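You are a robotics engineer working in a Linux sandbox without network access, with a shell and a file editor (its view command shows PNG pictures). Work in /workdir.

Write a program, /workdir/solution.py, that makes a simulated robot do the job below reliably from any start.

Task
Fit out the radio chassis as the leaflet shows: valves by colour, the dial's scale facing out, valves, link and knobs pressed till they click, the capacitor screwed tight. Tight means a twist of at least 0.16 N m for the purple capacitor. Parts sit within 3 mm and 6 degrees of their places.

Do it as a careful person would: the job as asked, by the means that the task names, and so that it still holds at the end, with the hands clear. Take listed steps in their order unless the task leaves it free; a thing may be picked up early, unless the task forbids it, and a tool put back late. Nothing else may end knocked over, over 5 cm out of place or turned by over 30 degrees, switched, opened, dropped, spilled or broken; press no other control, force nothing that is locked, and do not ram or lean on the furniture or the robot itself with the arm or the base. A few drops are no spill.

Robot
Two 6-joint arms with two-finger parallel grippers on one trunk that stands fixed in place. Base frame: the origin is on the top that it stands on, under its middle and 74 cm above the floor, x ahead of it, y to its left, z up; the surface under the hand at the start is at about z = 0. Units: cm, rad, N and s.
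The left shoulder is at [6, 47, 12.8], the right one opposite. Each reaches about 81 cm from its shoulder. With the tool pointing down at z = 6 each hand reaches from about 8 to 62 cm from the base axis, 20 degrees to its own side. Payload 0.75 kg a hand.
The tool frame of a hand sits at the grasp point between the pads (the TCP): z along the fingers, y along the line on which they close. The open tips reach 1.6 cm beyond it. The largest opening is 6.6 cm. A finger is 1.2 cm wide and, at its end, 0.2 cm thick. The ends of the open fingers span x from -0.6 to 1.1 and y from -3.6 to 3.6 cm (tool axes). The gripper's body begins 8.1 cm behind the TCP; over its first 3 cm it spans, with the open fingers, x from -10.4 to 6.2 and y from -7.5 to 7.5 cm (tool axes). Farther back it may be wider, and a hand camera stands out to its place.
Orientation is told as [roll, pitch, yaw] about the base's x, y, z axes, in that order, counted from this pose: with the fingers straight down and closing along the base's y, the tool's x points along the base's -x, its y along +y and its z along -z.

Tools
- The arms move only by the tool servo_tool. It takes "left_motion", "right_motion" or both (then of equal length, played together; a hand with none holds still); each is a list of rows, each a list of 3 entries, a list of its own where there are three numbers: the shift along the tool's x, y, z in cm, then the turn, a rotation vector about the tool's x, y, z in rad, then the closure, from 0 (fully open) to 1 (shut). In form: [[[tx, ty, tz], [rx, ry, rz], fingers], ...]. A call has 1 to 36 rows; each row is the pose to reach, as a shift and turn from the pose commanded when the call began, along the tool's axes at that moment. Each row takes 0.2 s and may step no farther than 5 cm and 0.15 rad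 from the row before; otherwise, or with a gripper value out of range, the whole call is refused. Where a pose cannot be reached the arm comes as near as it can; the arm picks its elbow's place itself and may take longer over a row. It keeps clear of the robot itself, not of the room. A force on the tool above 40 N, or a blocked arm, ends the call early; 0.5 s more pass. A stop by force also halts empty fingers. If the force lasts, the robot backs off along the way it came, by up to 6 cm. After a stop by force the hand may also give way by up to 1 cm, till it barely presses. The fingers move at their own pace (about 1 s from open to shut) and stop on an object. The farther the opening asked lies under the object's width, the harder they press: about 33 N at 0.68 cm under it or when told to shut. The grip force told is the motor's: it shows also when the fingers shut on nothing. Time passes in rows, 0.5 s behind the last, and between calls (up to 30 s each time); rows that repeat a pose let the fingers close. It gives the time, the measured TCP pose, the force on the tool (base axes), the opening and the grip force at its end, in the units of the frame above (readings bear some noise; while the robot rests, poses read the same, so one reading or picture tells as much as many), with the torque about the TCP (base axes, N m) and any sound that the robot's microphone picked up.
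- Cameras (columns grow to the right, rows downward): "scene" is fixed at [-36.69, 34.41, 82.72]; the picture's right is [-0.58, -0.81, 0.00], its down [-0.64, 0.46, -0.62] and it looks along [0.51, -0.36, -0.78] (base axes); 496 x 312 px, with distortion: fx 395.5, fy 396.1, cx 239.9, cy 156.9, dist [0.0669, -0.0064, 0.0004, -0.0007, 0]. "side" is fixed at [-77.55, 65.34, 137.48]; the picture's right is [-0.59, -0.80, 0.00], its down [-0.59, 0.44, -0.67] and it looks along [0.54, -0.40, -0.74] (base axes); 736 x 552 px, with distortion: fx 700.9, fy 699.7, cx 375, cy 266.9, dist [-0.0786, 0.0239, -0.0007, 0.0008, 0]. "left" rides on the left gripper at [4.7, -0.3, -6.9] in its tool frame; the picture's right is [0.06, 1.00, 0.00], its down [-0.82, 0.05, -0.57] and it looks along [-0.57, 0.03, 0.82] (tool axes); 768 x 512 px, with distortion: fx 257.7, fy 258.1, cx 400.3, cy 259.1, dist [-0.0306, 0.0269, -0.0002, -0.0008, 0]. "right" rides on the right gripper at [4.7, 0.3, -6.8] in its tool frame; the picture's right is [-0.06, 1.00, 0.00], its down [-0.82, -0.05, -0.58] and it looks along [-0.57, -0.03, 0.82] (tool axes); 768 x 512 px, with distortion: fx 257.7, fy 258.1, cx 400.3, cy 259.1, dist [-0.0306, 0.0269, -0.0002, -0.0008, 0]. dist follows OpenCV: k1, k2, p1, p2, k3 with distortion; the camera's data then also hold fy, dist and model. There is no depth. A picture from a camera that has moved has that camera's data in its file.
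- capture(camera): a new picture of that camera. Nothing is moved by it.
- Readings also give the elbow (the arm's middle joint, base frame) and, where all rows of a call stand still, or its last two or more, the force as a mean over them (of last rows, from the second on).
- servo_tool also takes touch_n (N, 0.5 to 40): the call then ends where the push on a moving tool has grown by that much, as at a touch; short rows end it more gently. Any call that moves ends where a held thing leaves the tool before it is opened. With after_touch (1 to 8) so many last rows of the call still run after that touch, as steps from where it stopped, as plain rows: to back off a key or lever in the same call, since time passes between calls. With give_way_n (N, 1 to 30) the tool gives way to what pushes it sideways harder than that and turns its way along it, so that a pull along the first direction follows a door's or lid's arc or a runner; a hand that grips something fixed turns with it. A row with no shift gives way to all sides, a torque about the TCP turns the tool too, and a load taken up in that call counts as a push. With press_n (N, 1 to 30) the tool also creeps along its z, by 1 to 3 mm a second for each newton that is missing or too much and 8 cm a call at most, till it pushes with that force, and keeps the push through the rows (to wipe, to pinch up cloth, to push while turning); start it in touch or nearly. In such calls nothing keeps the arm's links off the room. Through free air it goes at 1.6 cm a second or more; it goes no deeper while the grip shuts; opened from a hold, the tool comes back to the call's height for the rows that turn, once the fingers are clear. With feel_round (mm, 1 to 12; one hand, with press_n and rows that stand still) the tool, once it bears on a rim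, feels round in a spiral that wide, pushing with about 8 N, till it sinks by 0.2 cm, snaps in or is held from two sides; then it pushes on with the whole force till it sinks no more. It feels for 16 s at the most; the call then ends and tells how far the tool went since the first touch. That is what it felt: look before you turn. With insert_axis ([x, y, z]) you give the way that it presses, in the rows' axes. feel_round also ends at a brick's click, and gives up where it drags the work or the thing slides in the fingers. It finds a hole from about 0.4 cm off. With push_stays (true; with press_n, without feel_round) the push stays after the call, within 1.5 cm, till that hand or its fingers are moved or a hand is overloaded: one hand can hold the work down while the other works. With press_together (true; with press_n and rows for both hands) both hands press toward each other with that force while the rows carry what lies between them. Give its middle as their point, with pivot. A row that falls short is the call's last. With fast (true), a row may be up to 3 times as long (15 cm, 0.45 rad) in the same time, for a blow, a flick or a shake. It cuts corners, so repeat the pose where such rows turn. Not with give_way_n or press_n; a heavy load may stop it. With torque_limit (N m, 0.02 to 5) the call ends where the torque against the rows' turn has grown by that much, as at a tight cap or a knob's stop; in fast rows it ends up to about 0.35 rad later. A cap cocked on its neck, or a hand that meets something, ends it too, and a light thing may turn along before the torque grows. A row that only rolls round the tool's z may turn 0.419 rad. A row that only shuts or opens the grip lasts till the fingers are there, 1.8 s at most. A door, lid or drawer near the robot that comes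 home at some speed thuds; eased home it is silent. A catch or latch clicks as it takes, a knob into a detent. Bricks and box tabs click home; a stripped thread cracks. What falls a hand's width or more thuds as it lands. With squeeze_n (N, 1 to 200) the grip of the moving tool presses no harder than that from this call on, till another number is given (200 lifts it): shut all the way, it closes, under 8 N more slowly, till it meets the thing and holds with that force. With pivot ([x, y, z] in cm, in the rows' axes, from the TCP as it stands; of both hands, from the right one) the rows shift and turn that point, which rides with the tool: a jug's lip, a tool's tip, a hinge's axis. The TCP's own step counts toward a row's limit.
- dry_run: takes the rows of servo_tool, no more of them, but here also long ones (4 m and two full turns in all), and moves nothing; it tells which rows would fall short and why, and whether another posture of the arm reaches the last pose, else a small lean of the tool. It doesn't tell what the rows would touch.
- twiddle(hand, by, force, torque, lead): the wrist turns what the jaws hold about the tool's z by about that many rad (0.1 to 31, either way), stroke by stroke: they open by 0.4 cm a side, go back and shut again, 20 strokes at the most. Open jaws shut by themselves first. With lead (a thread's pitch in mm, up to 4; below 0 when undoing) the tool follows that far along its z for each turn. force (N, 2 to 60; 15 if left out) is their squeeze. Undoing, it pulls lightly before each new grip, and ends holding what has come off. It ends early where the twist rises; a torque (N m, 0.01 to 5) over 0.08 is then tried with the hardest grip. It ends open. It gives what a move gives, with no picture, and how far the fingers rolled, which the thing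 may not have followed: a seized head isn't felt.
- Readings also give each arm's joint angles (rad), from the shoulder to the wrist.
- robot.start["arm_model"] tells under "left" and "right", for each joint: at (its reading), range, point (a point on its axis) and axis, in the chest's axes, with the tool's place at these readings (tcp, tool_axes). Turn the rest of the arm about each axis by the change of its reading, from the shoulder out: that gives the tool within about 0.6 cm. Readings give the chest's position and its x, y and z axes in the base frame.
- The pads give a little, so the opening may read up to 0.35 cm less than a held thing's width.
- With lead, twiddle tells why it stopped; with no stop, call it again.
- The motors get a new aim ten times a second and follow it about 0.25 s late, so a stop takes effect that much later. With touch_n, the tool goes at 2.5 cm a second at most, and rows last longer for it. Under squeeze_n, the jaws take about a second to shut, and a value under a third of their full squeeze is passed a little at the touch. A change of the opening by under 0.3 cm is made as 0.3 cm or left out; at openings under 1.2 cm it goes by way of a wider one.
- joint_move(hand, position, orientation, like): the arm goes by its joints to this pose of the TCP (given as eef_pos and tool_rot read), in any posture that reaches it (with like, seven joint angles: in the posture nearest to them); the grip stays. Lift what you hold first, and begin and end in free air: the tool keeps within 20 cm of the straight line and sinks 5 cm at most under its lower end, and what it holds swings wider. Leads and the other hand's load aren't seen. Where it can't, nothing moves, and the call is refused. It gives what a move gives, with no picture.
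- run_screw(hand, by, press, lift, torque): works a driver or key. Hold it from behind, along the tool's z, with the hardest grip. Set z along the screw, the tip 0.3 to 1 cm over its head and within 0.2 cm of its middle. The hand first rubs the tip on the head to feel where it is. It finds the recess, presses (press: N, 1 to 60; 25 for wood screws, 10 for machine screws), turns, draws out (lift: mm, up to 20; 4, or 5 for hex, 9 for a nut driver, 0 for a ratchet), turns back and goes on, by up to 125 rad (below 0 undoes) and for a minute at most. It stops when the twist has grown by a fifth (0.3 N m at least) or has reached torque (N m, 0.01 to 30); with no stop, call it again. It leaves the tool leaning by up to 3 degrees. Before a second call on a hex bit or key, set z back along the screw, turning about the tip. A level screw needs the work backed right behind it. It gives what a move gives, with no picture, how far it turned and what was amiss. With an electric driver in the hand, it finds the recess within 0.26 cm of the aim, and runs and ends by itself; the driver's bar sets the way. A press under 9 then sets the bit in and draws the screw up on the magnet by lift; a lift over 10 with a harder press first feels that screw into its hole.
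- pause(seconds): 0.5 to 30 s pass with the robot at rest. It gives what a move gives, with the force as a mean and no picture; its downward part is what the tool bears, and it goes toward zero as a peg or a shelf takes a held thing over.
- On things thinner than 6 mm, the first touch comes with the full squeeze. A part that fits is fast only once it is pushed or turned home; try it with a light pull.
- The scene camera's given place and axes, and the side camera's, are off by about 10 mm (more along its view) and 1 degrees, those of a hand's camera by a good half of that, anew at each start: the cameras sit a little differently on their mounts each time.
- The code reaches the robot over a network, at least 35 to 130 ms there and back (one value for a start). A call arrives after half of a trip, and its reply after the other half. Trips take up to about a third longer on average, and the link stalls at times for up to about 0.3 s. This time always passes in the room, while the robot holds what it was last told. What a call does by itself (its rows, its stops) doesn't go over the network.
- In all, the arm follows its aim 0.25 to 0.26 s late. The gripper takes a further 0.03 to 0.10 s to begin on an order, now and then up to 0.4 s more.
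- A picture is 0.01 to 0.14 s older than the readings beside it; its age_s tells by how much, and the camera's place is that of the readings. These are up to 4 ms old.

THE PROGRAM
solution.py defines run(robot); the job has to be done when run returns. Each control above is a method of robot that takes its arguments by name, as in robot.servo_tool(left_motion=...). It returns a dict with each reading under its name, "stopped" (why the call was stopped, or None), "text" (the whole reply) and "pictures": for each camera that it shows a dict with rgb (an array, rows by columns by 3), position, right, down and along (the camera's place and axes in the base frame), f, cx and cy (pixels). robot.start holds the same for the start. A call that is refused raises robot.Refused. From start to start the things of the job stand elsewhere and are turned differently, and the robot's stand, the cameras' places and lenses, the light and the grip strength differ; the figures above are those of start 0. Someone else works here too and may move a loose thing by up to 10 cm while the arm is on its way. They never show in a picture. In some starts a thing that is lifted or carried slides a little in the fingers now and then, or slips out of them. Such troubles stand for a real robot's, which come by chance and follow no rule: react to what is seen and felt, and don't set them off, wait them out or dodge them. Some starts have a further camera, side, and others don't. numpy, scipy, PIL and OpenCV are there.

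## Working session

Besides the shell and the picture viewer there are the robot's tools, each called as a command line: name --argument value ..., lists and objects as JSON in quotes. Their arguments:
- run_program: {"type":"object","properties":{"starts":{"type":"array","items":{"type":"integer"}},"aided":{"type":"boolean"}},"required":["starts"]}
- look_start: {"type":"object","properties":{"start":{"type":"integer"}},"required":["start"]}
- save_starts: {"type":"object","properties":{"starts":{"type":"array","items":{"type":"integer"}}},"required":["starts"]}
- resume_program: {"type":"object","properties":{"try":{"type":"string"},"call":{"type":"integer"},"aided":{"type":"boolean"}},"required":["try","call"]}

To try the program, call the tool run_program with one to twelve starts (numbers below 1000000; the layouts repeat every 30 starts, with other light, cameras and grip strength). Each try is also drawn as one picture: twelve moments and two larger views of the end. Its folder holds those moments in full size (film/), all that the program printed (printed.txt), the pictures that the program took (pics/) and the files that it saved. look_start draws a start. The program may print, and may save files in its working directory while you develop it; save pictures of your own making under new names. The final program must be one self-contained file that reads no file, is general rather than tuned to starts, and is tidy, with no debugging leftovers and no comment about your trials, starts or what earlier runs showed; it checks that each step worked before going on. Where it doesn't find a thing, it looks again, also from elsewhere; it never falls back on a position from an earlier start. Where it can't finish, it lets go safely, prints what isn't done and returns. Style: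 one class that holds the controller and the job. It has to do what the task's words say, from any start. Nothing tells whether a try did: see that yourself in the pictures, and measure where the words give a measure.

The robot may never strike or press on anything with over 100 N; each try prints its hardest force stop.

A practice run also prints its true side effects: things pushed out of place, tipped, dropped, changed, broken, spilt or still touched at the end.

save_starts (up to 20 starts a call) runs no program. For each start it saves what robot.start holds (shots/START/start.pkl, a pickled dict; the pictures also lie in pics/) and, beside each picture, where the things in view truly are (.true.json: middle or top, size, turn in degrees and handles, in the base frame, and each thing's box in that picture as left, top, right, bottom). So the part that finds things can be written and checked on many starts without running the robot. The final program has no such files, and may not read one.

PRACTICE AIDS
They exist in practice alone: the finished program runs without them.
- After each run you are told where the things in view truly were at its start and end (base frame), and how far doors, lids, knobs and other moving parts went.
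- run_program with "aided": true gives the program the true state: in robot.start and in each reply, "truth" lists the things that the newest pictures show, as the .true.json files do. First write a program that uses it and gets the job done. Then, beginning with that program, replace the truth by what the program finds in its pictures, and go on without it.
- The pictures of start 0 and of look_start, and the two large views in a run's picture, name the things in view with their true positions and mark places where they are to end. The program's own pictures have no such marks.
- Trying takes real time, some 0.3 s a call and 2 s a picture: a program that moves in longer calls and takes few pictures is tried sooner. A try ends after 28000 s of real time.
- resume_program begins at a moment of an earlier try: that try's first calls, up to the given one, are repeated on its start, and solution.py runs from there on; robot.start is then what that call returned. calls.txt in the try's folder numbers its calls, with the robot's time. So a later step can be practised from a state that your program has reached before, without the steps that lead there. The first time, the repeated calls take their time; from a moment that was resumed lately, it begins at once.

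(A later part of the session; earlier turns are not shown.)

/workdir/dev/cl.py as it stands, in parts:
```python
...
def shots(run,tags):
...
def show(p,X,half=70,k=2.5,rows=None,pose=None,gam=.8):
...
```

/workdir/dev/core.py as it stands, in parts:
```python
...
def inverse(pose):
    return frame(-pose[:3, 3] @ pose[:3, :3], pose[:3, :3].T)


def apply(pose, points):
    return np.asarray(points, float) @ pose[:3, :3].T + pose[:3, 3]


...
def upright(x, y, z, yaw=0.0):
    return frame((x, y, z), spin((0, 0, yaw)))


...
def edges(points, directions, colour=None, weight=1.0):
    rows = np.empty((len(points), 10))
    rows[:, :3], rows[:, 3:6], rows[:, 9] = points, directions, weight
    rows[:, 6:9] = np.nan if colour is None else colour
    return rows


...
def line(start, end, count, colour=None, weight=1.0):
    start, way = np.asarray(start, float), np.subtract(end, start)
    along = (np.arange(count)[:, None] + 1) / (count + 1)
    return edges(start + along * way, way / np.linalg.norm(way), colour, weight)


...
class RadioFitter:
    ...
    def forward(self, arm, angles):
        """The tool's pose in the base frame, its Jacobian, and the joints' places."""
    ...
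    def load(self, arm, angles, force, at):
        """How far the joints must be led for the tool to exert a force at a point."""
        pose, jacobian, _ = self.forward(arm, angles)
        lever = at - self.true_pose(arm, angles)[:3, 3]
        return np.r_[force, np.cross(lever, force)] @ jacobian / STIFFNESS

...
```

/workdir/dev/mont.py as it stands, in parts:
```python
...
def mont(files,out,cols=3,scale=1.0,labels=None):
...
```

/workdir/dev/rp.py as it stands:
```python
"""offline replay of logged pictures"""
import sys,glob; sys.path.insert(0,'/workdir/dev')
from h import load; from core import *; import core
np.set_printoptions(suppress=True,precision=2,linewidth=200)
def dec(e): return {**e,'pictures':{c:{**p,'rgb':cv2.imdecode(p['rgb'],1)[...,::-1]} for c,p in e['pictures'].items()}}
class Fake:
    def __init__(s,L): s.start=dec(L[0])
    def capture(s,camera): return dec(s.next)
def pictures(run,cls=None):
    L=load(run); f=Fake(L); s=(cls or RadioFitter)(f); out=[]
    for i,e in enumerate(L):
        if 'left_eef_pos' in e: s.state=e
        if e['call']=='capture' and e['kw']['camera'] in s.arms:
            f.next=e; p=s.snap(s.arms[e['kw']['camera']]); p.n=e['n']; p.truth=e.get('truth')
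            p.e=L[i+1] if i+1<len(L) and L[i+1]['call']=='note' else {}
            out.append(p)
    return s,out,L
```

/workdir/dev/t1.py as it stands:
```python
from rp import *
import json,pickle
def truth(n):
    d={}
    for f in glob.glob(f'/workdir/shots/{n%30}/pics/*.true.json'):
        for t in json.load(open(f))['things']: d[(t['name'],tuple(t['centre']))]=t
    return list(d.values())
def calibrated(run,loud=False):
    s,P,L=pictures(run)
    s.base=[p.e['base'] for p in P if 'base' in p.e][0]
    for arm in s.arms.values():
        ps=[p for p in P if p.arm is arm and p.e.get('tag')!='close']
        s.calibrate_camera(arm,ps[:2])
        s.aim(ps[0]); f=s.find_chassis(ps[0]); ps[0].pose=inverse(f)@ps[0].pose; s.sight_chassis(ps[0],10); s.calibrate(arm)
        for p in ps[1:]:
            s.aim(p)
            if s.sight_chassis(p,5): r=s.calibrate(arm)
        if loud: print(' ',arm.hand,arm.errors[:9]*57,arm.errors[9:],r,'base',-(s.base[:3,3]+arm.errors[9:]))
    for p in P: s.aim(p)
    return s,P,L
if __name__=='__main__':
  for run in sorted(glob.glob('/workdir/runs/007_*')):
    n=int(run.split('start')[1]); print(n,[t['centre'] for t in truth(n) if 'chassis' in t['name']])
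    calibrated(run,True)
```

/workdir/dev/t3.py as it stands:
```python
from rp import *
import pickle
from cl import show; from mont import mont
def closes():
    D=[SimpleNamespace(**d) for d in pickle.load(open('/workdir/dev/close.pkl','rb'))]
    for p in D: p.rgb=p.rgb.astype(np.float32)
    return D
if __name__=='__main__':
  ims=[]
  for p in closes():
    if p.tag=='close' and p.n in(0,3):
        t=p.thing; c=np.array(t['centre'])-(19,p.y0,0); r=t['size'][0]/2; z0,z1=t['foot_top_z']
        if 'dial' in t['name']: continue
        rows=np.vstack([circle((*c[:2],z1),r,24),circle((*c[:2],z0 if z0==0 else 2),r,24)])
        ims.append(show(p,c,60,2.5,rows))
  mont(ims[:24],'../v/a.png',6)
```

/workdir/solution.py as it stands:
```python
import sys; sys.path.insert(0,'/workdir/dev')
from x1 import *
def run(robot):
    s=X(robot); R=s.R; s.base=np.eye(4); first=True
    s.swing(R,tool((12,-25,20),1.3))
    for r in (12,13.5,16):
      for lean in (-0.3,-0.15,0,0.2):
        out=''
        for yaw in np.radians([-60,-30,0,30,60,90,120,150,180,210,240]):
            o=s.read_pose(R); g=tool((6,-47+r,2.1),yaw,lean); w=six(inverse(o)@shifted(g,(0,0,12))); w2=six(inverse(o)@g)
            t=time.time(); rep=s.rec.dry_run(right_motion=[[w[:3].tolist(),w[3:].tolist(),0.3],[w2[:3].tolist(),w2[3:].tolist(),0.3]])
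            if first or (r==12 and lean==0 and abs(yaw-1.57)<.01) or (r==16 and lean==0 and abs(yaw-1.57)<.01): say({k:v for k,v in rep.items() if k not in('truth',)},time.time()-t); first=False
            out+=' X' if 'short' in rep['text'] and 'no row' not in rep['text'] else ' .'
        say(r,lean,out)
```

View /workdir/v/a.png

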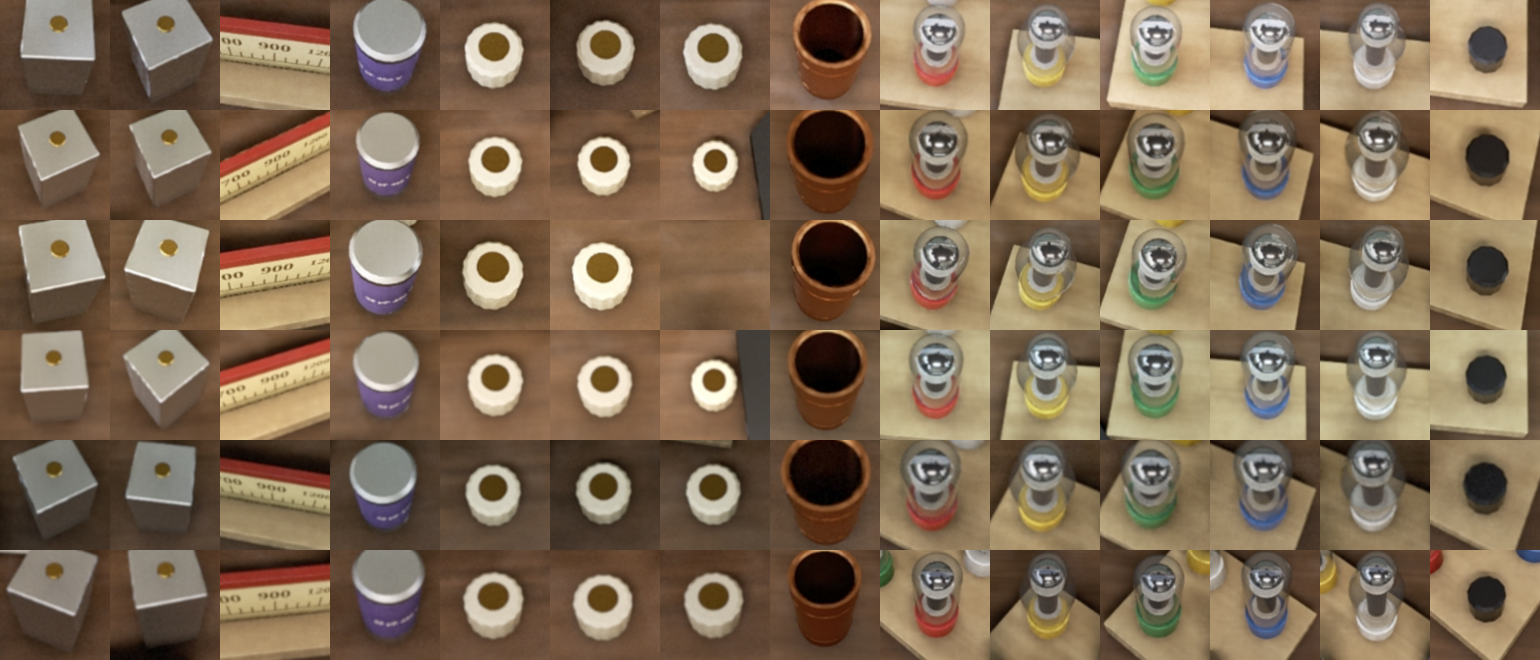

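View /workdir/v/b.png

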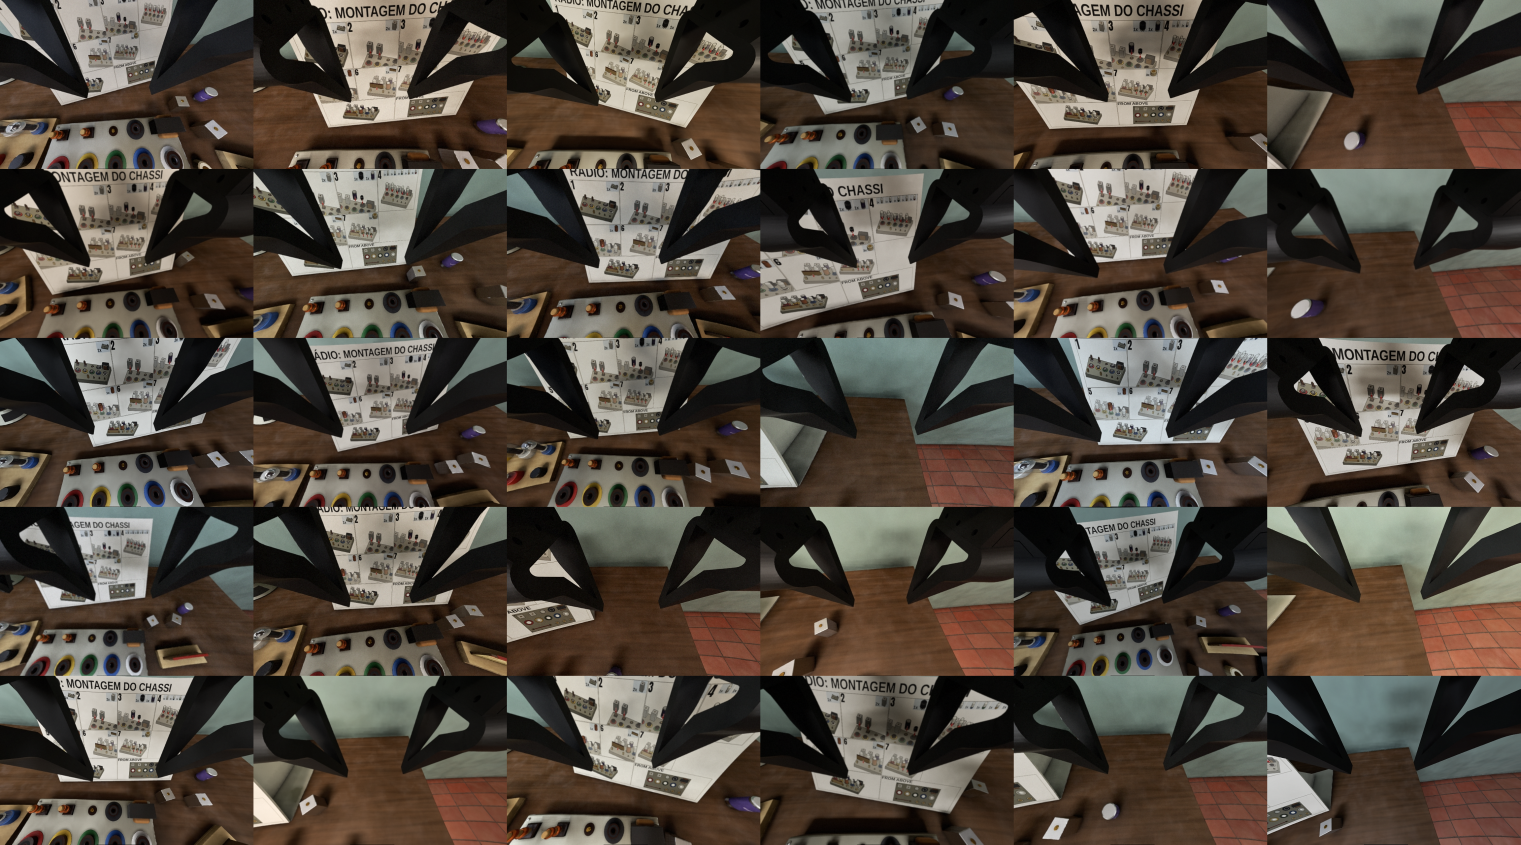

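```bash
cd /workdir/dev; python - <<'E'
from cl import *
ims=[];lab=[]
for run in sorted(glob.glob('/workdir/runs/0[01][0-28-9]_*')):
    last=None
    for p in shots(run,['over']):
        t=p.e['thing']
        if t is None or t['name']==last: continue
        last=t['name']
        X=np.array(t['centre'])-p.e['off']
        ims.append(show(p,X,150,1.0)); lab.append(run[-10:-7]+t['name'][:10])
print(lab)
mont(ims[:25],'../v/a.png',5,labels=lab)
E
```

```text
['008red radio ', '008yellow rad', '008green radi', '008copper val', '009square coi', '009purple cap', '010purple cap', '011tuning dia', '011radio knob', '012voltage li', '012white radi', '012blue radio', '012tuning dia']
```

View /workdir/v/a.png

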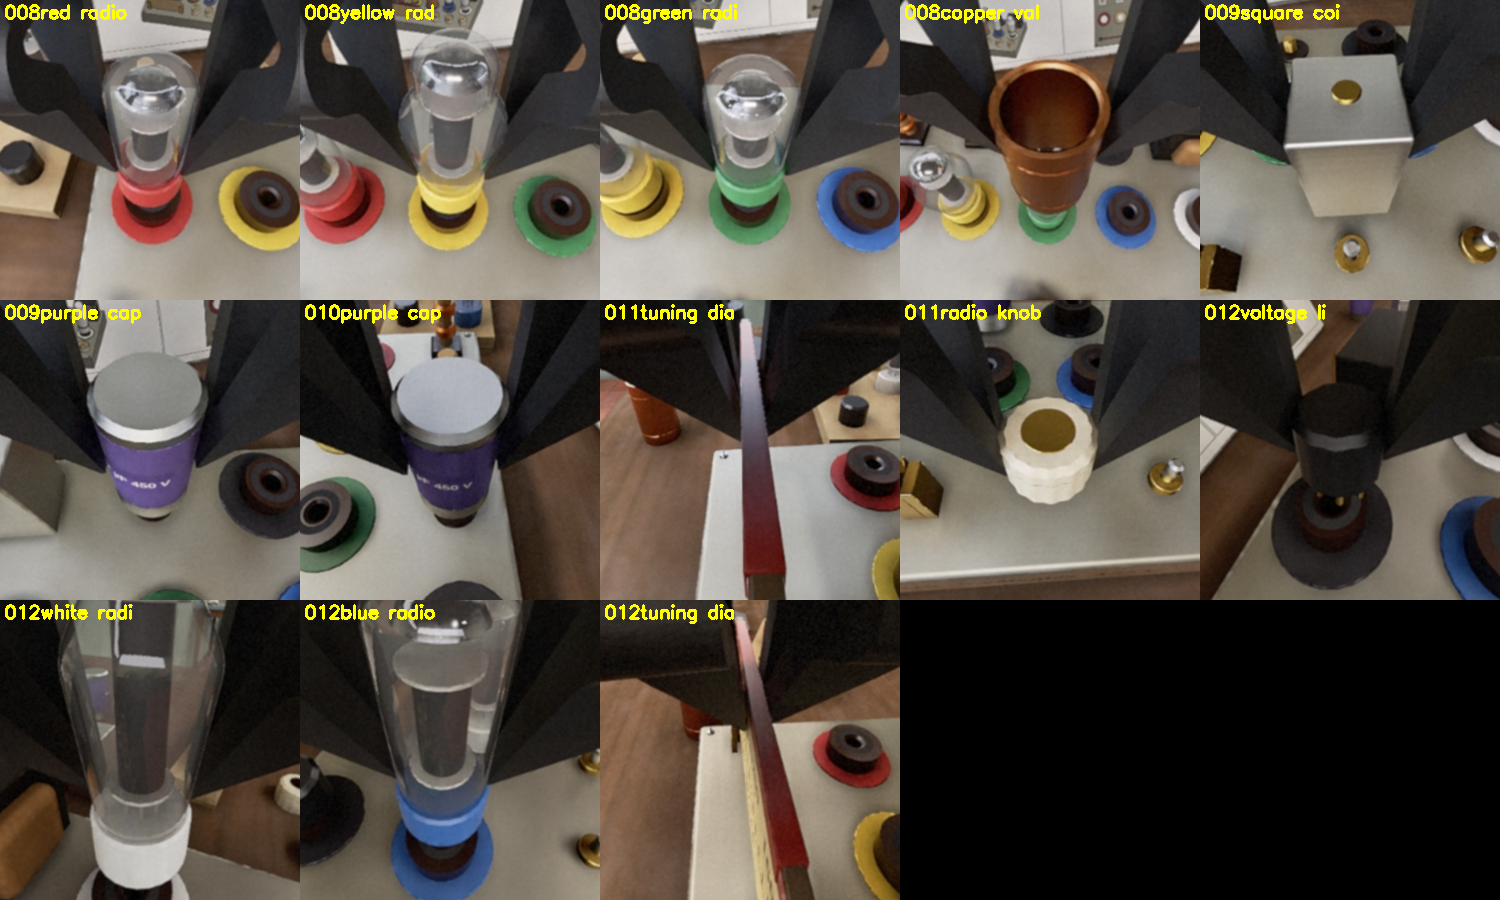

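```bash
cd /workdir/dev; python - <<'E'
from t1 import *
from t3 import closes
from cl import show; from mont import mont
for n in range(30):
    for t in truth(n):
        if any(k in t['name'] for k in('loudsp',)) or (n<13 and 'block' in t['name']): print(n,t['name'],t['centre'],t['size'],t['yaw'])
L=load('/workdir/runs/013_start13'); s=RadioFitter(Fake(L)); a=s.arms['right']
print(a.limits.T, a.axes)
pose,J,P=s.forward(a,a.at); print(P, apply(inverse(pose),P[3:]), np.linalg.norm(P[2]-P[1]),np.linalg.norm(P[4]-P[2]))
D=closes(); ims=[]
for p in D:
    if p.tag=='survey' and p.n in(0,25) and p.hand=='right' and p.pose[0,3]>-10:
        lf=[t for t in truth(p.n) if 'leaflet' in t['name']]
        C=np.array([[x,y,z] for x in(-2.3,2.3) for y in(-3.2,3.2) for z in(4.2,9.2)])+(6.8,-12,0)
        rows=np.vstack([line(C[i],C[j],12) for i in range(8) for j in range(i) if bin(i^j).count('1')==1])
        ims.append(show(p,np.array([6.8,-12,6]),70,2.5,rows))
p=[p for p in D if p.n==0 and p.tag=='survey']
t=[t for t in truth(0) if 'leaflet' in t['name']][0]; print(t)
T=upright(t['centre'][0]-19,t['centre'][1],0,np.radians(t['yaw']+90))
rows=np.vstack([line((-9.65,-21,0),(-9.65,21,0),40),line((9.65,-21,0),(9.65,21,0),40)]+[line((-9.65,y,0),(3.85,y,26.5),40) for y in(-21,21)]+[line((-9.65,y,0),(9.65,y,0),40) for y in(-21,21)])
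for q in (p[0],p[1],p[3],p[4]): ims.append(show(q,apply(T,[0,21*np.sign(q.pose[1,3]),5]),175,1,rows,T))
mont(ims,'../v/a.png',4)
E
```

```text
5 valve block [27.2, 34.7, 1.0] [18.0, 11.6, 2.0] -124.0
5 radio loudspeaker [53.0, 48.0, 3.4] [15.0, 15.0, 6.8] -75.0
11 valve block [22.5, 34.7, 1.0] [18.0, 11.6, 2.0] -89.0
11 radio loudspeaker [53.0, 48.0, 3.4] [15.0, 15.0, 6.8] -75.0
15 radio loudspeaker [53.0, 53.0, 3.4] [15.0, 15.0, 6.8] -75.0
20 radio loudspeaker [53.0, 48.0, 3.4] [15.0, 15.0, 6.8] -75.0
28 radio loudspeaker [53.0, 48.0, 3.4] [15.0, 15.0, 6.8] -75.0
29 radio loudspeaker [53.0, 53.0, 3.4] [15.0, 15.0, 6.8] -75.0
[[-3.05 -1.82  0.03 -3.05 -1.83 -3.05]
 [ 3.05  1.22  3.11  3.05  2.2   3.05]] [[ 0.    0.    1.  ]
 [-0.89  0.45  0.  ]
 [-0.89  0.45  0.  ]
 [ 0.38  0.75  0.54]
 [-0.89  0.45 -0.  ]
 [-0.01 -0.02 -1.  ]]
[[  6.   -46.99   8.  ]
 [  6.   -46.99  12.8 ]
 [ 17.51 -24.36  29.86]
 [ 25.14  -9.36  40.66]
 [ 28.95  -1.85  46.06]
 [ 28.87  -2.02  35.59]] [[  3.79  -7.4  -14.43]
 [ -0.01   0.01 -19.97]
 [ -0.     0.01  -9.5 ]] 30.588242839365588 30.000228332464403
{'name': 'radio leaflet', 'centre': [49.4, 0.7, 13.3], 'size': [42.0, 19.3, 26.5], 'yaw': -77.0, 'tilt': 0, 'foot_top_z': [0.0, 26.5], 'box': [-38, 49, 339, 388]}
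```

View /workdir/v/a.png

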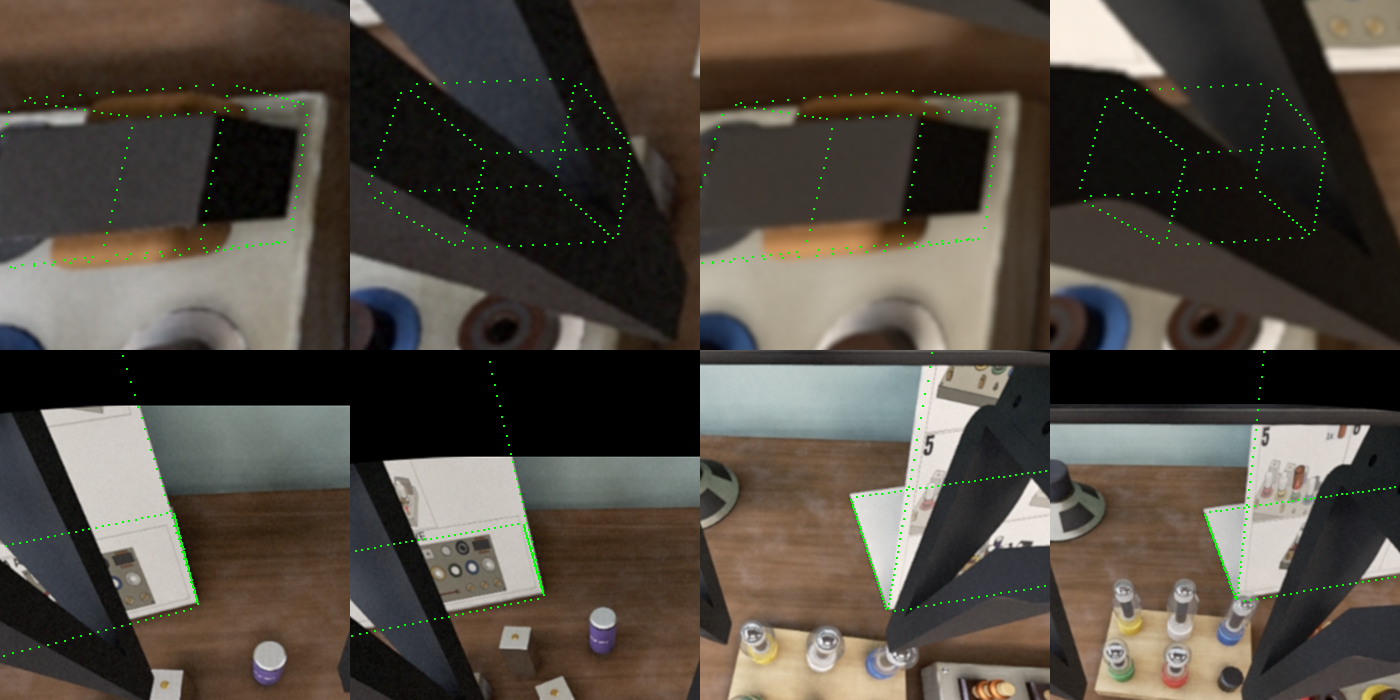

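```bash
cd /workdir; cat runs/010_start0/solution.py; grep -v "^   *F " runs/010_start0/say.txt | tail -32 | cut -c1-200; grep -A12 "PICK radio knob" runs/011_start0/say.txt | grep -v "^   [a-z]" | cut -c1-150 | head; grep " F \|SOUND" runs/011_start0/say.txt | cut -c1-110 | tail -14
```

```text
import sys; sys.path.insert(0,'/workdir/dev')
from x1 import *
def wrap(a,p): return (a+p/2)%p-p/2
def run(robot):
    s=X(robot); s.setup(); R,L=s.R,s.L; rad=np.radians
    t=s.all('capacitor')[0]; s.pick(R,t,5.0,0,px=0)
    g=s.over(R,STUD,6.2,np.pi/2); s.sink(R,g,1.4,[4]); s.rest(R); say('call',s.rec.n)
    for k in range(3):
        rep=s.call('twiddle',hand='right',by=12,force=30,torque=0.22,lead=1.5); say(rep['text'][:900]); s.tell(R,'capacitor','twiddled'); s.rep(R,g,'tw')
    R.lead*=0; s.grip(R,5); s.up(R,18)
    t=s.all('dial plate')[0]; s.pick(R,t,4.9,rad(t['yaw']+180),width=1.5); s.show(R,np.pi/2)
    g=s.over(R,SLOT,8,np.pi/2); s.sink(R,g,3.0,[4,8]); s.release(R)
    for i,t in enumerate(s.all('knob')):
        s.pick(R,t,2.0,0)
        if i==0: s.show(R)
        g=s.over(R,SPINDLES[i],6.8,0,err=(0.1*i,0)); s.sink(R,g,1.2,[4,8,12,16,20,25]); s.release(R)
time: 244.7
left_eef_pos: [21.37, 36.95, 23.97]
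left_tool_rot: [0.035, 0.021, -0.075]
left_contact_force: [0.3, -0.5, 0.1]
left_mean force: [0.22, -0.09, -0.02]
left_moment: [-0.01, 0.01, 0.02]
left_finger_gap: 6.61
left_grasp_force: 0.0
left_joint angles: [0.6, -0.557, 0.0, 2.044, -0.019, 1.691, 0.522]
left_elbow: [-2.89, 53.1, 41.4]
right_eef_pos: [26.19, 0.15, 8.68]
right_tool_rot: [-0.028, -0.037, 0.096]
right_contact_force: [-0.4, -4.4, -0.8]
right_mean force: [-1.37, -3.33, -0.55]
right_moment: [0.14, 0.02, -0.04]
right_finger_gap: 4.75
right_grasp_force: 0.1
right_joint angles: [1.185, 0.604, 0.0, 1.152, -0.045, 1.395, 1.096]
right_elbow: [14.29, -26.72, 34.12]
chest position: [-0.0, 0.01, 12.81]
chest axes: [[1.0, 0.0, 0.0], [0.0, 1.0, 0.0], [0.0, 0.0, 1.0]]
fingers rolled: 2.321
strokes: 3
stopped: the twist at the wrist rose to the torque asked for
   twiddled [6.8 0.4 7.4] [4.4, 10.4] yaw -31.0 tilt 0 in tool [0.16 0.08 1.61] gap 4.75
PICK tuning dial plate right [ -2.4 -32.8   0.6] 1.3788101090755203 0
   close [ -2.4 -32.8   3.4] [0.6, 6.1] yaw -101.0 tilt 0 in tool [ 0.01 -0.08  6.23] gap 3.34
   around [ -2.4 -32.8   3.4] [0.6, 6.1] yaw -101.0 tilt 0 in tool [0.26 0.02 2.01] gap 3.34
   grip 0.27 33.1 [-0.08 -0.02 -0.16 -0.01 -0.   -0.01]
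   gripped [ -2.4 -32.8   3.4] [0.6, 6.1] yaw -101.0 tilt 0 in tool [0.34 0.04 2.17] gap 0.27
   force [-0.1, 0.2, -3.6]
   held [ -2.4 -32.9  14.7] [11.9, 17.5] yaw -101.0 tilt 0 in tool [ 0.29 -0.02  2.19] gap 0.27
PICK radio knob right [-14. -30.   0.] 0 0
   F start foot [-6.06 -2.92  6.65] rot [0. 0. 0.] f [0.0, 0.1, -2.8] m [0.02, 0.0, 0.0] lead [ -1. -13.  -8.  -4.  -1.  -0.] gap 2.62
   F 0 foot [-5.99 -3.02  5.66] rot [-0.   -0.25 -0.01] f [0.5, 2.2, 3.0] m [-0.1, 0.05, 0.0] lead [-2. 18.  5.  1. -4. -2.] gap 2.62
   F 4 foot [-5.99 -3.01  5.63] rot [ 0.11 -0.14 -0.07] f [1.4, 1.8, 7.2] m [-0.04, 0.02, -0.03] lead [ 1. 24.  7.  5.  4. -1.] gap 2.62
   F 8 foot [-5.99 -2.97  5.6 ] rot [ 0.22  0.09 -0.36] f [1.5, 1.8, 10.8] m [-0.07, 0.04, -0.03] lead [ 3. 30. 12.  3.  4. -2.] gap 2.62
--
PICK radio knob right [ -2.1 -20.2   0. ] 0 0
   STOP stopped in row 7 (right hand): the force on the tool passed its limit at 48 N (the readings are from after the stop); the commanded pose is no
   STOP stopped in row 2 (right hand): the force on the tool passed its limit at 56 N (the readings are from after the stop); the commanded pose is no
   STOP stopped in row 2 (right hand): the force on the tool passed its limit at 54 N (the readings are from after the stop); the commanded pose is no
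   F 8 foot [ -6.13 -19.09   9.2 ] rot [-1.21  0.55 -0.37] f [0.5, 1.1, 2.4] m [-0.11, -0.02, 0.03] lead [ 2. 
   F 12 foot [ -6.22 -19.28   8.39] rot [-1.9   0.81 -0.37] f [0.0, 0.9, 1.8] m [-0.13, 0.03, 0.0] lead [ 2.  
   F 16 foot [ -6.31 -19.51   7.32] rot [-2.59  1.07 -0.44] f [-0.1, 1.0, 2.2] m [-0.09, 0.01, 0.03] lead [  2
   F 20 foot [ -6.53 -19.69   5.99] rot [-2.61  1.37 -0.58] f [0.2, 0.5, 1.8] m [-0.03, 0.02, 0.03] lead [ 0. 
   F 25 foot [ -6.64 -20.06   4.47] rot [-3.36  1.61 -0.63] f [0.3, 1.4, 3.2] m [-0.15, 0.0, 0.0] lead [ 1. 10
   F start foot [ -5.88 -13.14   6.71] rot [0. 0. 0.] f [1.2, 5.5, -1.5] m [0.11, -0.02, 0.02] lead [ -0. -11.
   F 0 foot [ -6.02 -13.15   5.69] rot [-0.01  0.42 -0.  ] f [-0.7, 0.5, 3.8] m [-0.15, -0.01, -0.02] lead [ 0
   F 4 foot [ -6.11 -13.18   5.51] rot [-0.13  0.31 -0.13] f [-0.4, 4.0, 2.9] m [-0.05, 0.0, -0.09] lead [-3. 
   F 8 foot [ -6.09 -13.19   5.17] rot [-0.14  0.41 -0.21] f [1.2, 5.5, 3.3] m [-0.09, -0.03, -0.02] lead [-2.
   F 12 foot [ -6.11 -13.18   4.83] rot [-0.26  0.45 -0.34] f [1.5, 5.9, 12.5] m [-0.11, 0.06, 0.01] lead [-2.
   SOUND heard: snap
   F 16 foot [ -6.1  -13.15   4.72] rot [-0.14  0.45 -0.24] f [1.0, 3.6, 22.2] m [-0.07, 0.1, 0.0] lead [-2. 2
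   F 20 foot [ -6.09 -13.14   4.63] rot [0.15 0.43 0.04] f [1.8, 3.1, 25.2] m [-0.09, 0.21, 0.01] lead [-1. 37
   F 25 foot [ -6.08 -13.14   4.55] rot [0.26 0.54 0.03] f [2.3, 3.2, 25.7] m [-0.05, 0.11, 0.08] lead [ 1. 44
```

```bash
cd /workdir; cat runs/011_start0/solution.py | head -40;  head -48 runs/011_start0/say.txt | cut -c1-170 | tail -36; cat runs/013_start13/solution.py | head -30
```

```text
import sys; sys.path.insert(0,'/workdir/dev')
from x1 import *
def run(robot):
    s=X(robot,('010_start0',72)); R,L=s.R,s.L; rad=np.radians
    z=s.where(R)[2,3]; out=np.array(STUD)-apply(s.base,R.points[0])[:2]; az=np.arctan2(out[1],out[0])
    def at(turn,z): return tool((*STUD,z),az-turn)
    def path(a,b,z,F,stride=0.14):
        q=s.joints(R); P=[]
        for t in np.linspace(a,b,int(abs(b-a)/stride)+2)[1:]:
            q=s.angles_for(R,at(t,z),q); P.append(q)
        return P
    def turn_now(): w=s.where(R); return s.joints(R)[5]
    def roll(b,F,stride=0.14,**o):
        a=turn_now()+s.joints(R)[0]*0; P=path(a,b,z,F,stride)
        if not F: return s.play(R,P)
        aims=[]
        for q in P:
            load=s.load(R,q,-F*UP,np.array([*STUD,5])); sense=np.clip(load/0.003,-1,1); sense[5]=1
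            aims.append(q+load+sense*s.slack(R,q)[0])
        return s.command(R,aims,**o)
    say('roll',s.joints(R)[5],s.angles_for(R,at(0,z))[5],s.angles_for(R,at(1,z))[5])
    for k in range(5):
        rep=roll(2.8,4,torque_limit=0.1); s.rep(R,s.where(R),'stroke'); say('roll',turn_now()); s.tell(R,'capacitor','turn')
        if rep['stopped']: break
        s.rest(R); s.grip(R,4.6); roll(-2.8,0); s.settle(R,at(-2.8,z)); s.grip(R,0,squeeze_n=10); say('grip',s.gap(R),s.state['right_grasp_force'])
    s.rest(R); s.grip(R,4.6); s.tell(R,'capacitor','opened'); roll(-1,0); s.settle(R,at(-1,z)); s.grip(R,0,squeeze_n=200)
    for k in range(26):
        s.call('servo_tool',right_motion=[[[0,0,0],[0,0,0.03],1]]); t=None
        if k%2: p=s.snap(R); t=s.near('capacitor',np.array([*STUD,7]))
        say(k,round(turn_now()*1e3),s.state['right_moment'][2],t and (t['yaw'],t['foot_top_z']))
    R.lead*=0; s.grip(R,5); s.up(R,18)
    t=s.all('dial plate')[0]; s.pick(R,t,4.9,rad(t['yaw']+180),0.4,width=1.5)
    g=s.over(R,SLOT,8,np.pi/2,fly=11); s.sink(R,g,3.4,[4,8]); s.release(R,15)
    for i,t in enumerate(s.all('knob')):
        s.pick(R,t,2.0,0)
        if i==0: s.show(R)
        g=s.over(R,SPINDLES[i],6.8,0,err=(0.1*i,0)); s.sink(R,g,1.2,[4,8,12,16,20,25]); s.release(R)
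grip 3.12 7.8
   STOP stopped in row 17 (right hand): the torque grew by the amount asked; the commanded pose is now the measured one
   F stroke foot [6.51 0.94 4.31] rot [0. 0. 0.] f [1.1, 2.4, -1.4] m [-0.09, -0.04, -0.06] lead [0. 0. 0. 0. 0. 0.] gap 3.04
roll 2.1207604902883883
   turn [6.8 0.4 7.4] [4.4, 10.4] yaw -25.0 tilt 0 in tool [-0.58 -0.05  1.93] gap 3.04
   opened [6.8 0.4 7.4] [4.4, 10.4] yaw -25.0 tilt 0 in tool [-0.53 -0.02  1.95] gap 4.64
0 -989 0.19 None
1 -966 0.27 (-27.0, [4.4, 10.4])
2 -937 0.26 None
3 -907 0.28 (-30.0, [4.4, 10.4])
4 -880 0.28 None
5 -851 0.34 (-33.0, [4.4, 10.4])
6 -825 0.3 None
7 -798 0.33 (-35.0, [4.4, 10.4])
8 -765 0.31 None
9 -735 0.36 (-38.0, [4.4, 10.4])
10 -703 0.3 None
11 -685 0.43 (-40.0, [4.4, 10.4])
12 -660 0.48 None
13 -632 0.5 (-40.0, [4.4, 10.4])
14 -614 0.59 None
15 -572 0.49 (-40.0, [4.4, 10.4])
16 -539 0.42 None
17 -503 0.4 (-40.0, [4.4, 10.4])
18 -469 0.34 None
19 -433 0.33 (-40.0, [4.4, 10.4])
20 -399 0.28 None
21 -363 0.27 (-40.0, [4.4, 10.4])
22 -343 0.29 None
23 -316 0.33 (-40.0, [4.4, 10.4])
24 -296 0.41 None
25 -268 0.49 (-40.0, [4.4, 10.4])
PICK tuning dial plate right [ -2.4 -32.8   0.6] 1.3788101090755203 0.4
   close [ -2.4 -32.8   3.4] [0.6, 6.1] yaw -101.0 tilt 0 in tool [ 2.62 -0.11  5.57] gap 3.34
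   around [ -2.4 -32.8   3.4] [0.6, 6.1] yaw -101.0 tilt 0 in tool [1.06 0.05 1.92] gap 3.34
   grip 0.27 33.5 [-0.    0.09  0.05 -0.41 -0.16 -0.37]
import sys; sys.path.insert(0,'/workdir/dev')
from x1 import *
def run(robot):
    s=X(robot); R=s.R; s.base=np.eye(4); first=True
    s.swing(R,tool((12,-25,20),1.3))
    for r in (12,13.5,16):
      for lean in (-0.3,-0.15,0,0.2):
        out=''
        for yaw in np.radians([-60,-30,0,30,60,90,120,150,180,210,240]):
            o=s.read_pose(R); g=tool((6,-47+r,2.1),yaw,lean); w=six(inverse(o)@shifted(g,(0,0,12))); w2=six(inverse(o)@g)
            t=time.time(); rep=s.rec.dry_run(right_motion=[[w[:3].tolist(),w[3:].tolist(),0.3],[w2[:3].tolist(),w2[3:].tolist(),0.3]])
            if first or (r==12 and lean==0 and abs(yaw-1.57)<.01) or (r==16 and lean==0 and abs(yaw-1.57)<.01): say({k:v for k,v in rep.items() if k not in('truth',)},time.time()-t); first=False
            out+=' X' if 'short' in rep['text'] and 'no row' not in rep['text'] else ' .'
        say(r,lean,out)
```

```bash
cd /workdir/dev; python - <<'E'
from cl import *
ims=[];lab=[]
for run in sorted(glob.glob('/workdir/runs/0[01][0-28-9]_*')):
    for p in shots(run,['side'])[1::2]:
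        t=p.e['thing']
        if t is None: continue
        c=np.array(t['centre'])-p.e['off']; foot=np.array([*c[:2],t['foot_top_z'][0]])
        eye=p.pose[:3,3]-foot; s=np.cross(UP,eye); s/=np.linalg.norm(s)
        rows=edges(np.array([foot+z*UP+r*s for z in range(0,11) for r in(-2,-1,0,1,2)]),UP)
        ims.append(show(p,c,95,2.0,rows)); lab.append(t['name'][:10]+' %.1f'%eye[2])
mont(ims[:8],'../v/a.png',4,labels=lab)
E
```

```text
(no output)
```

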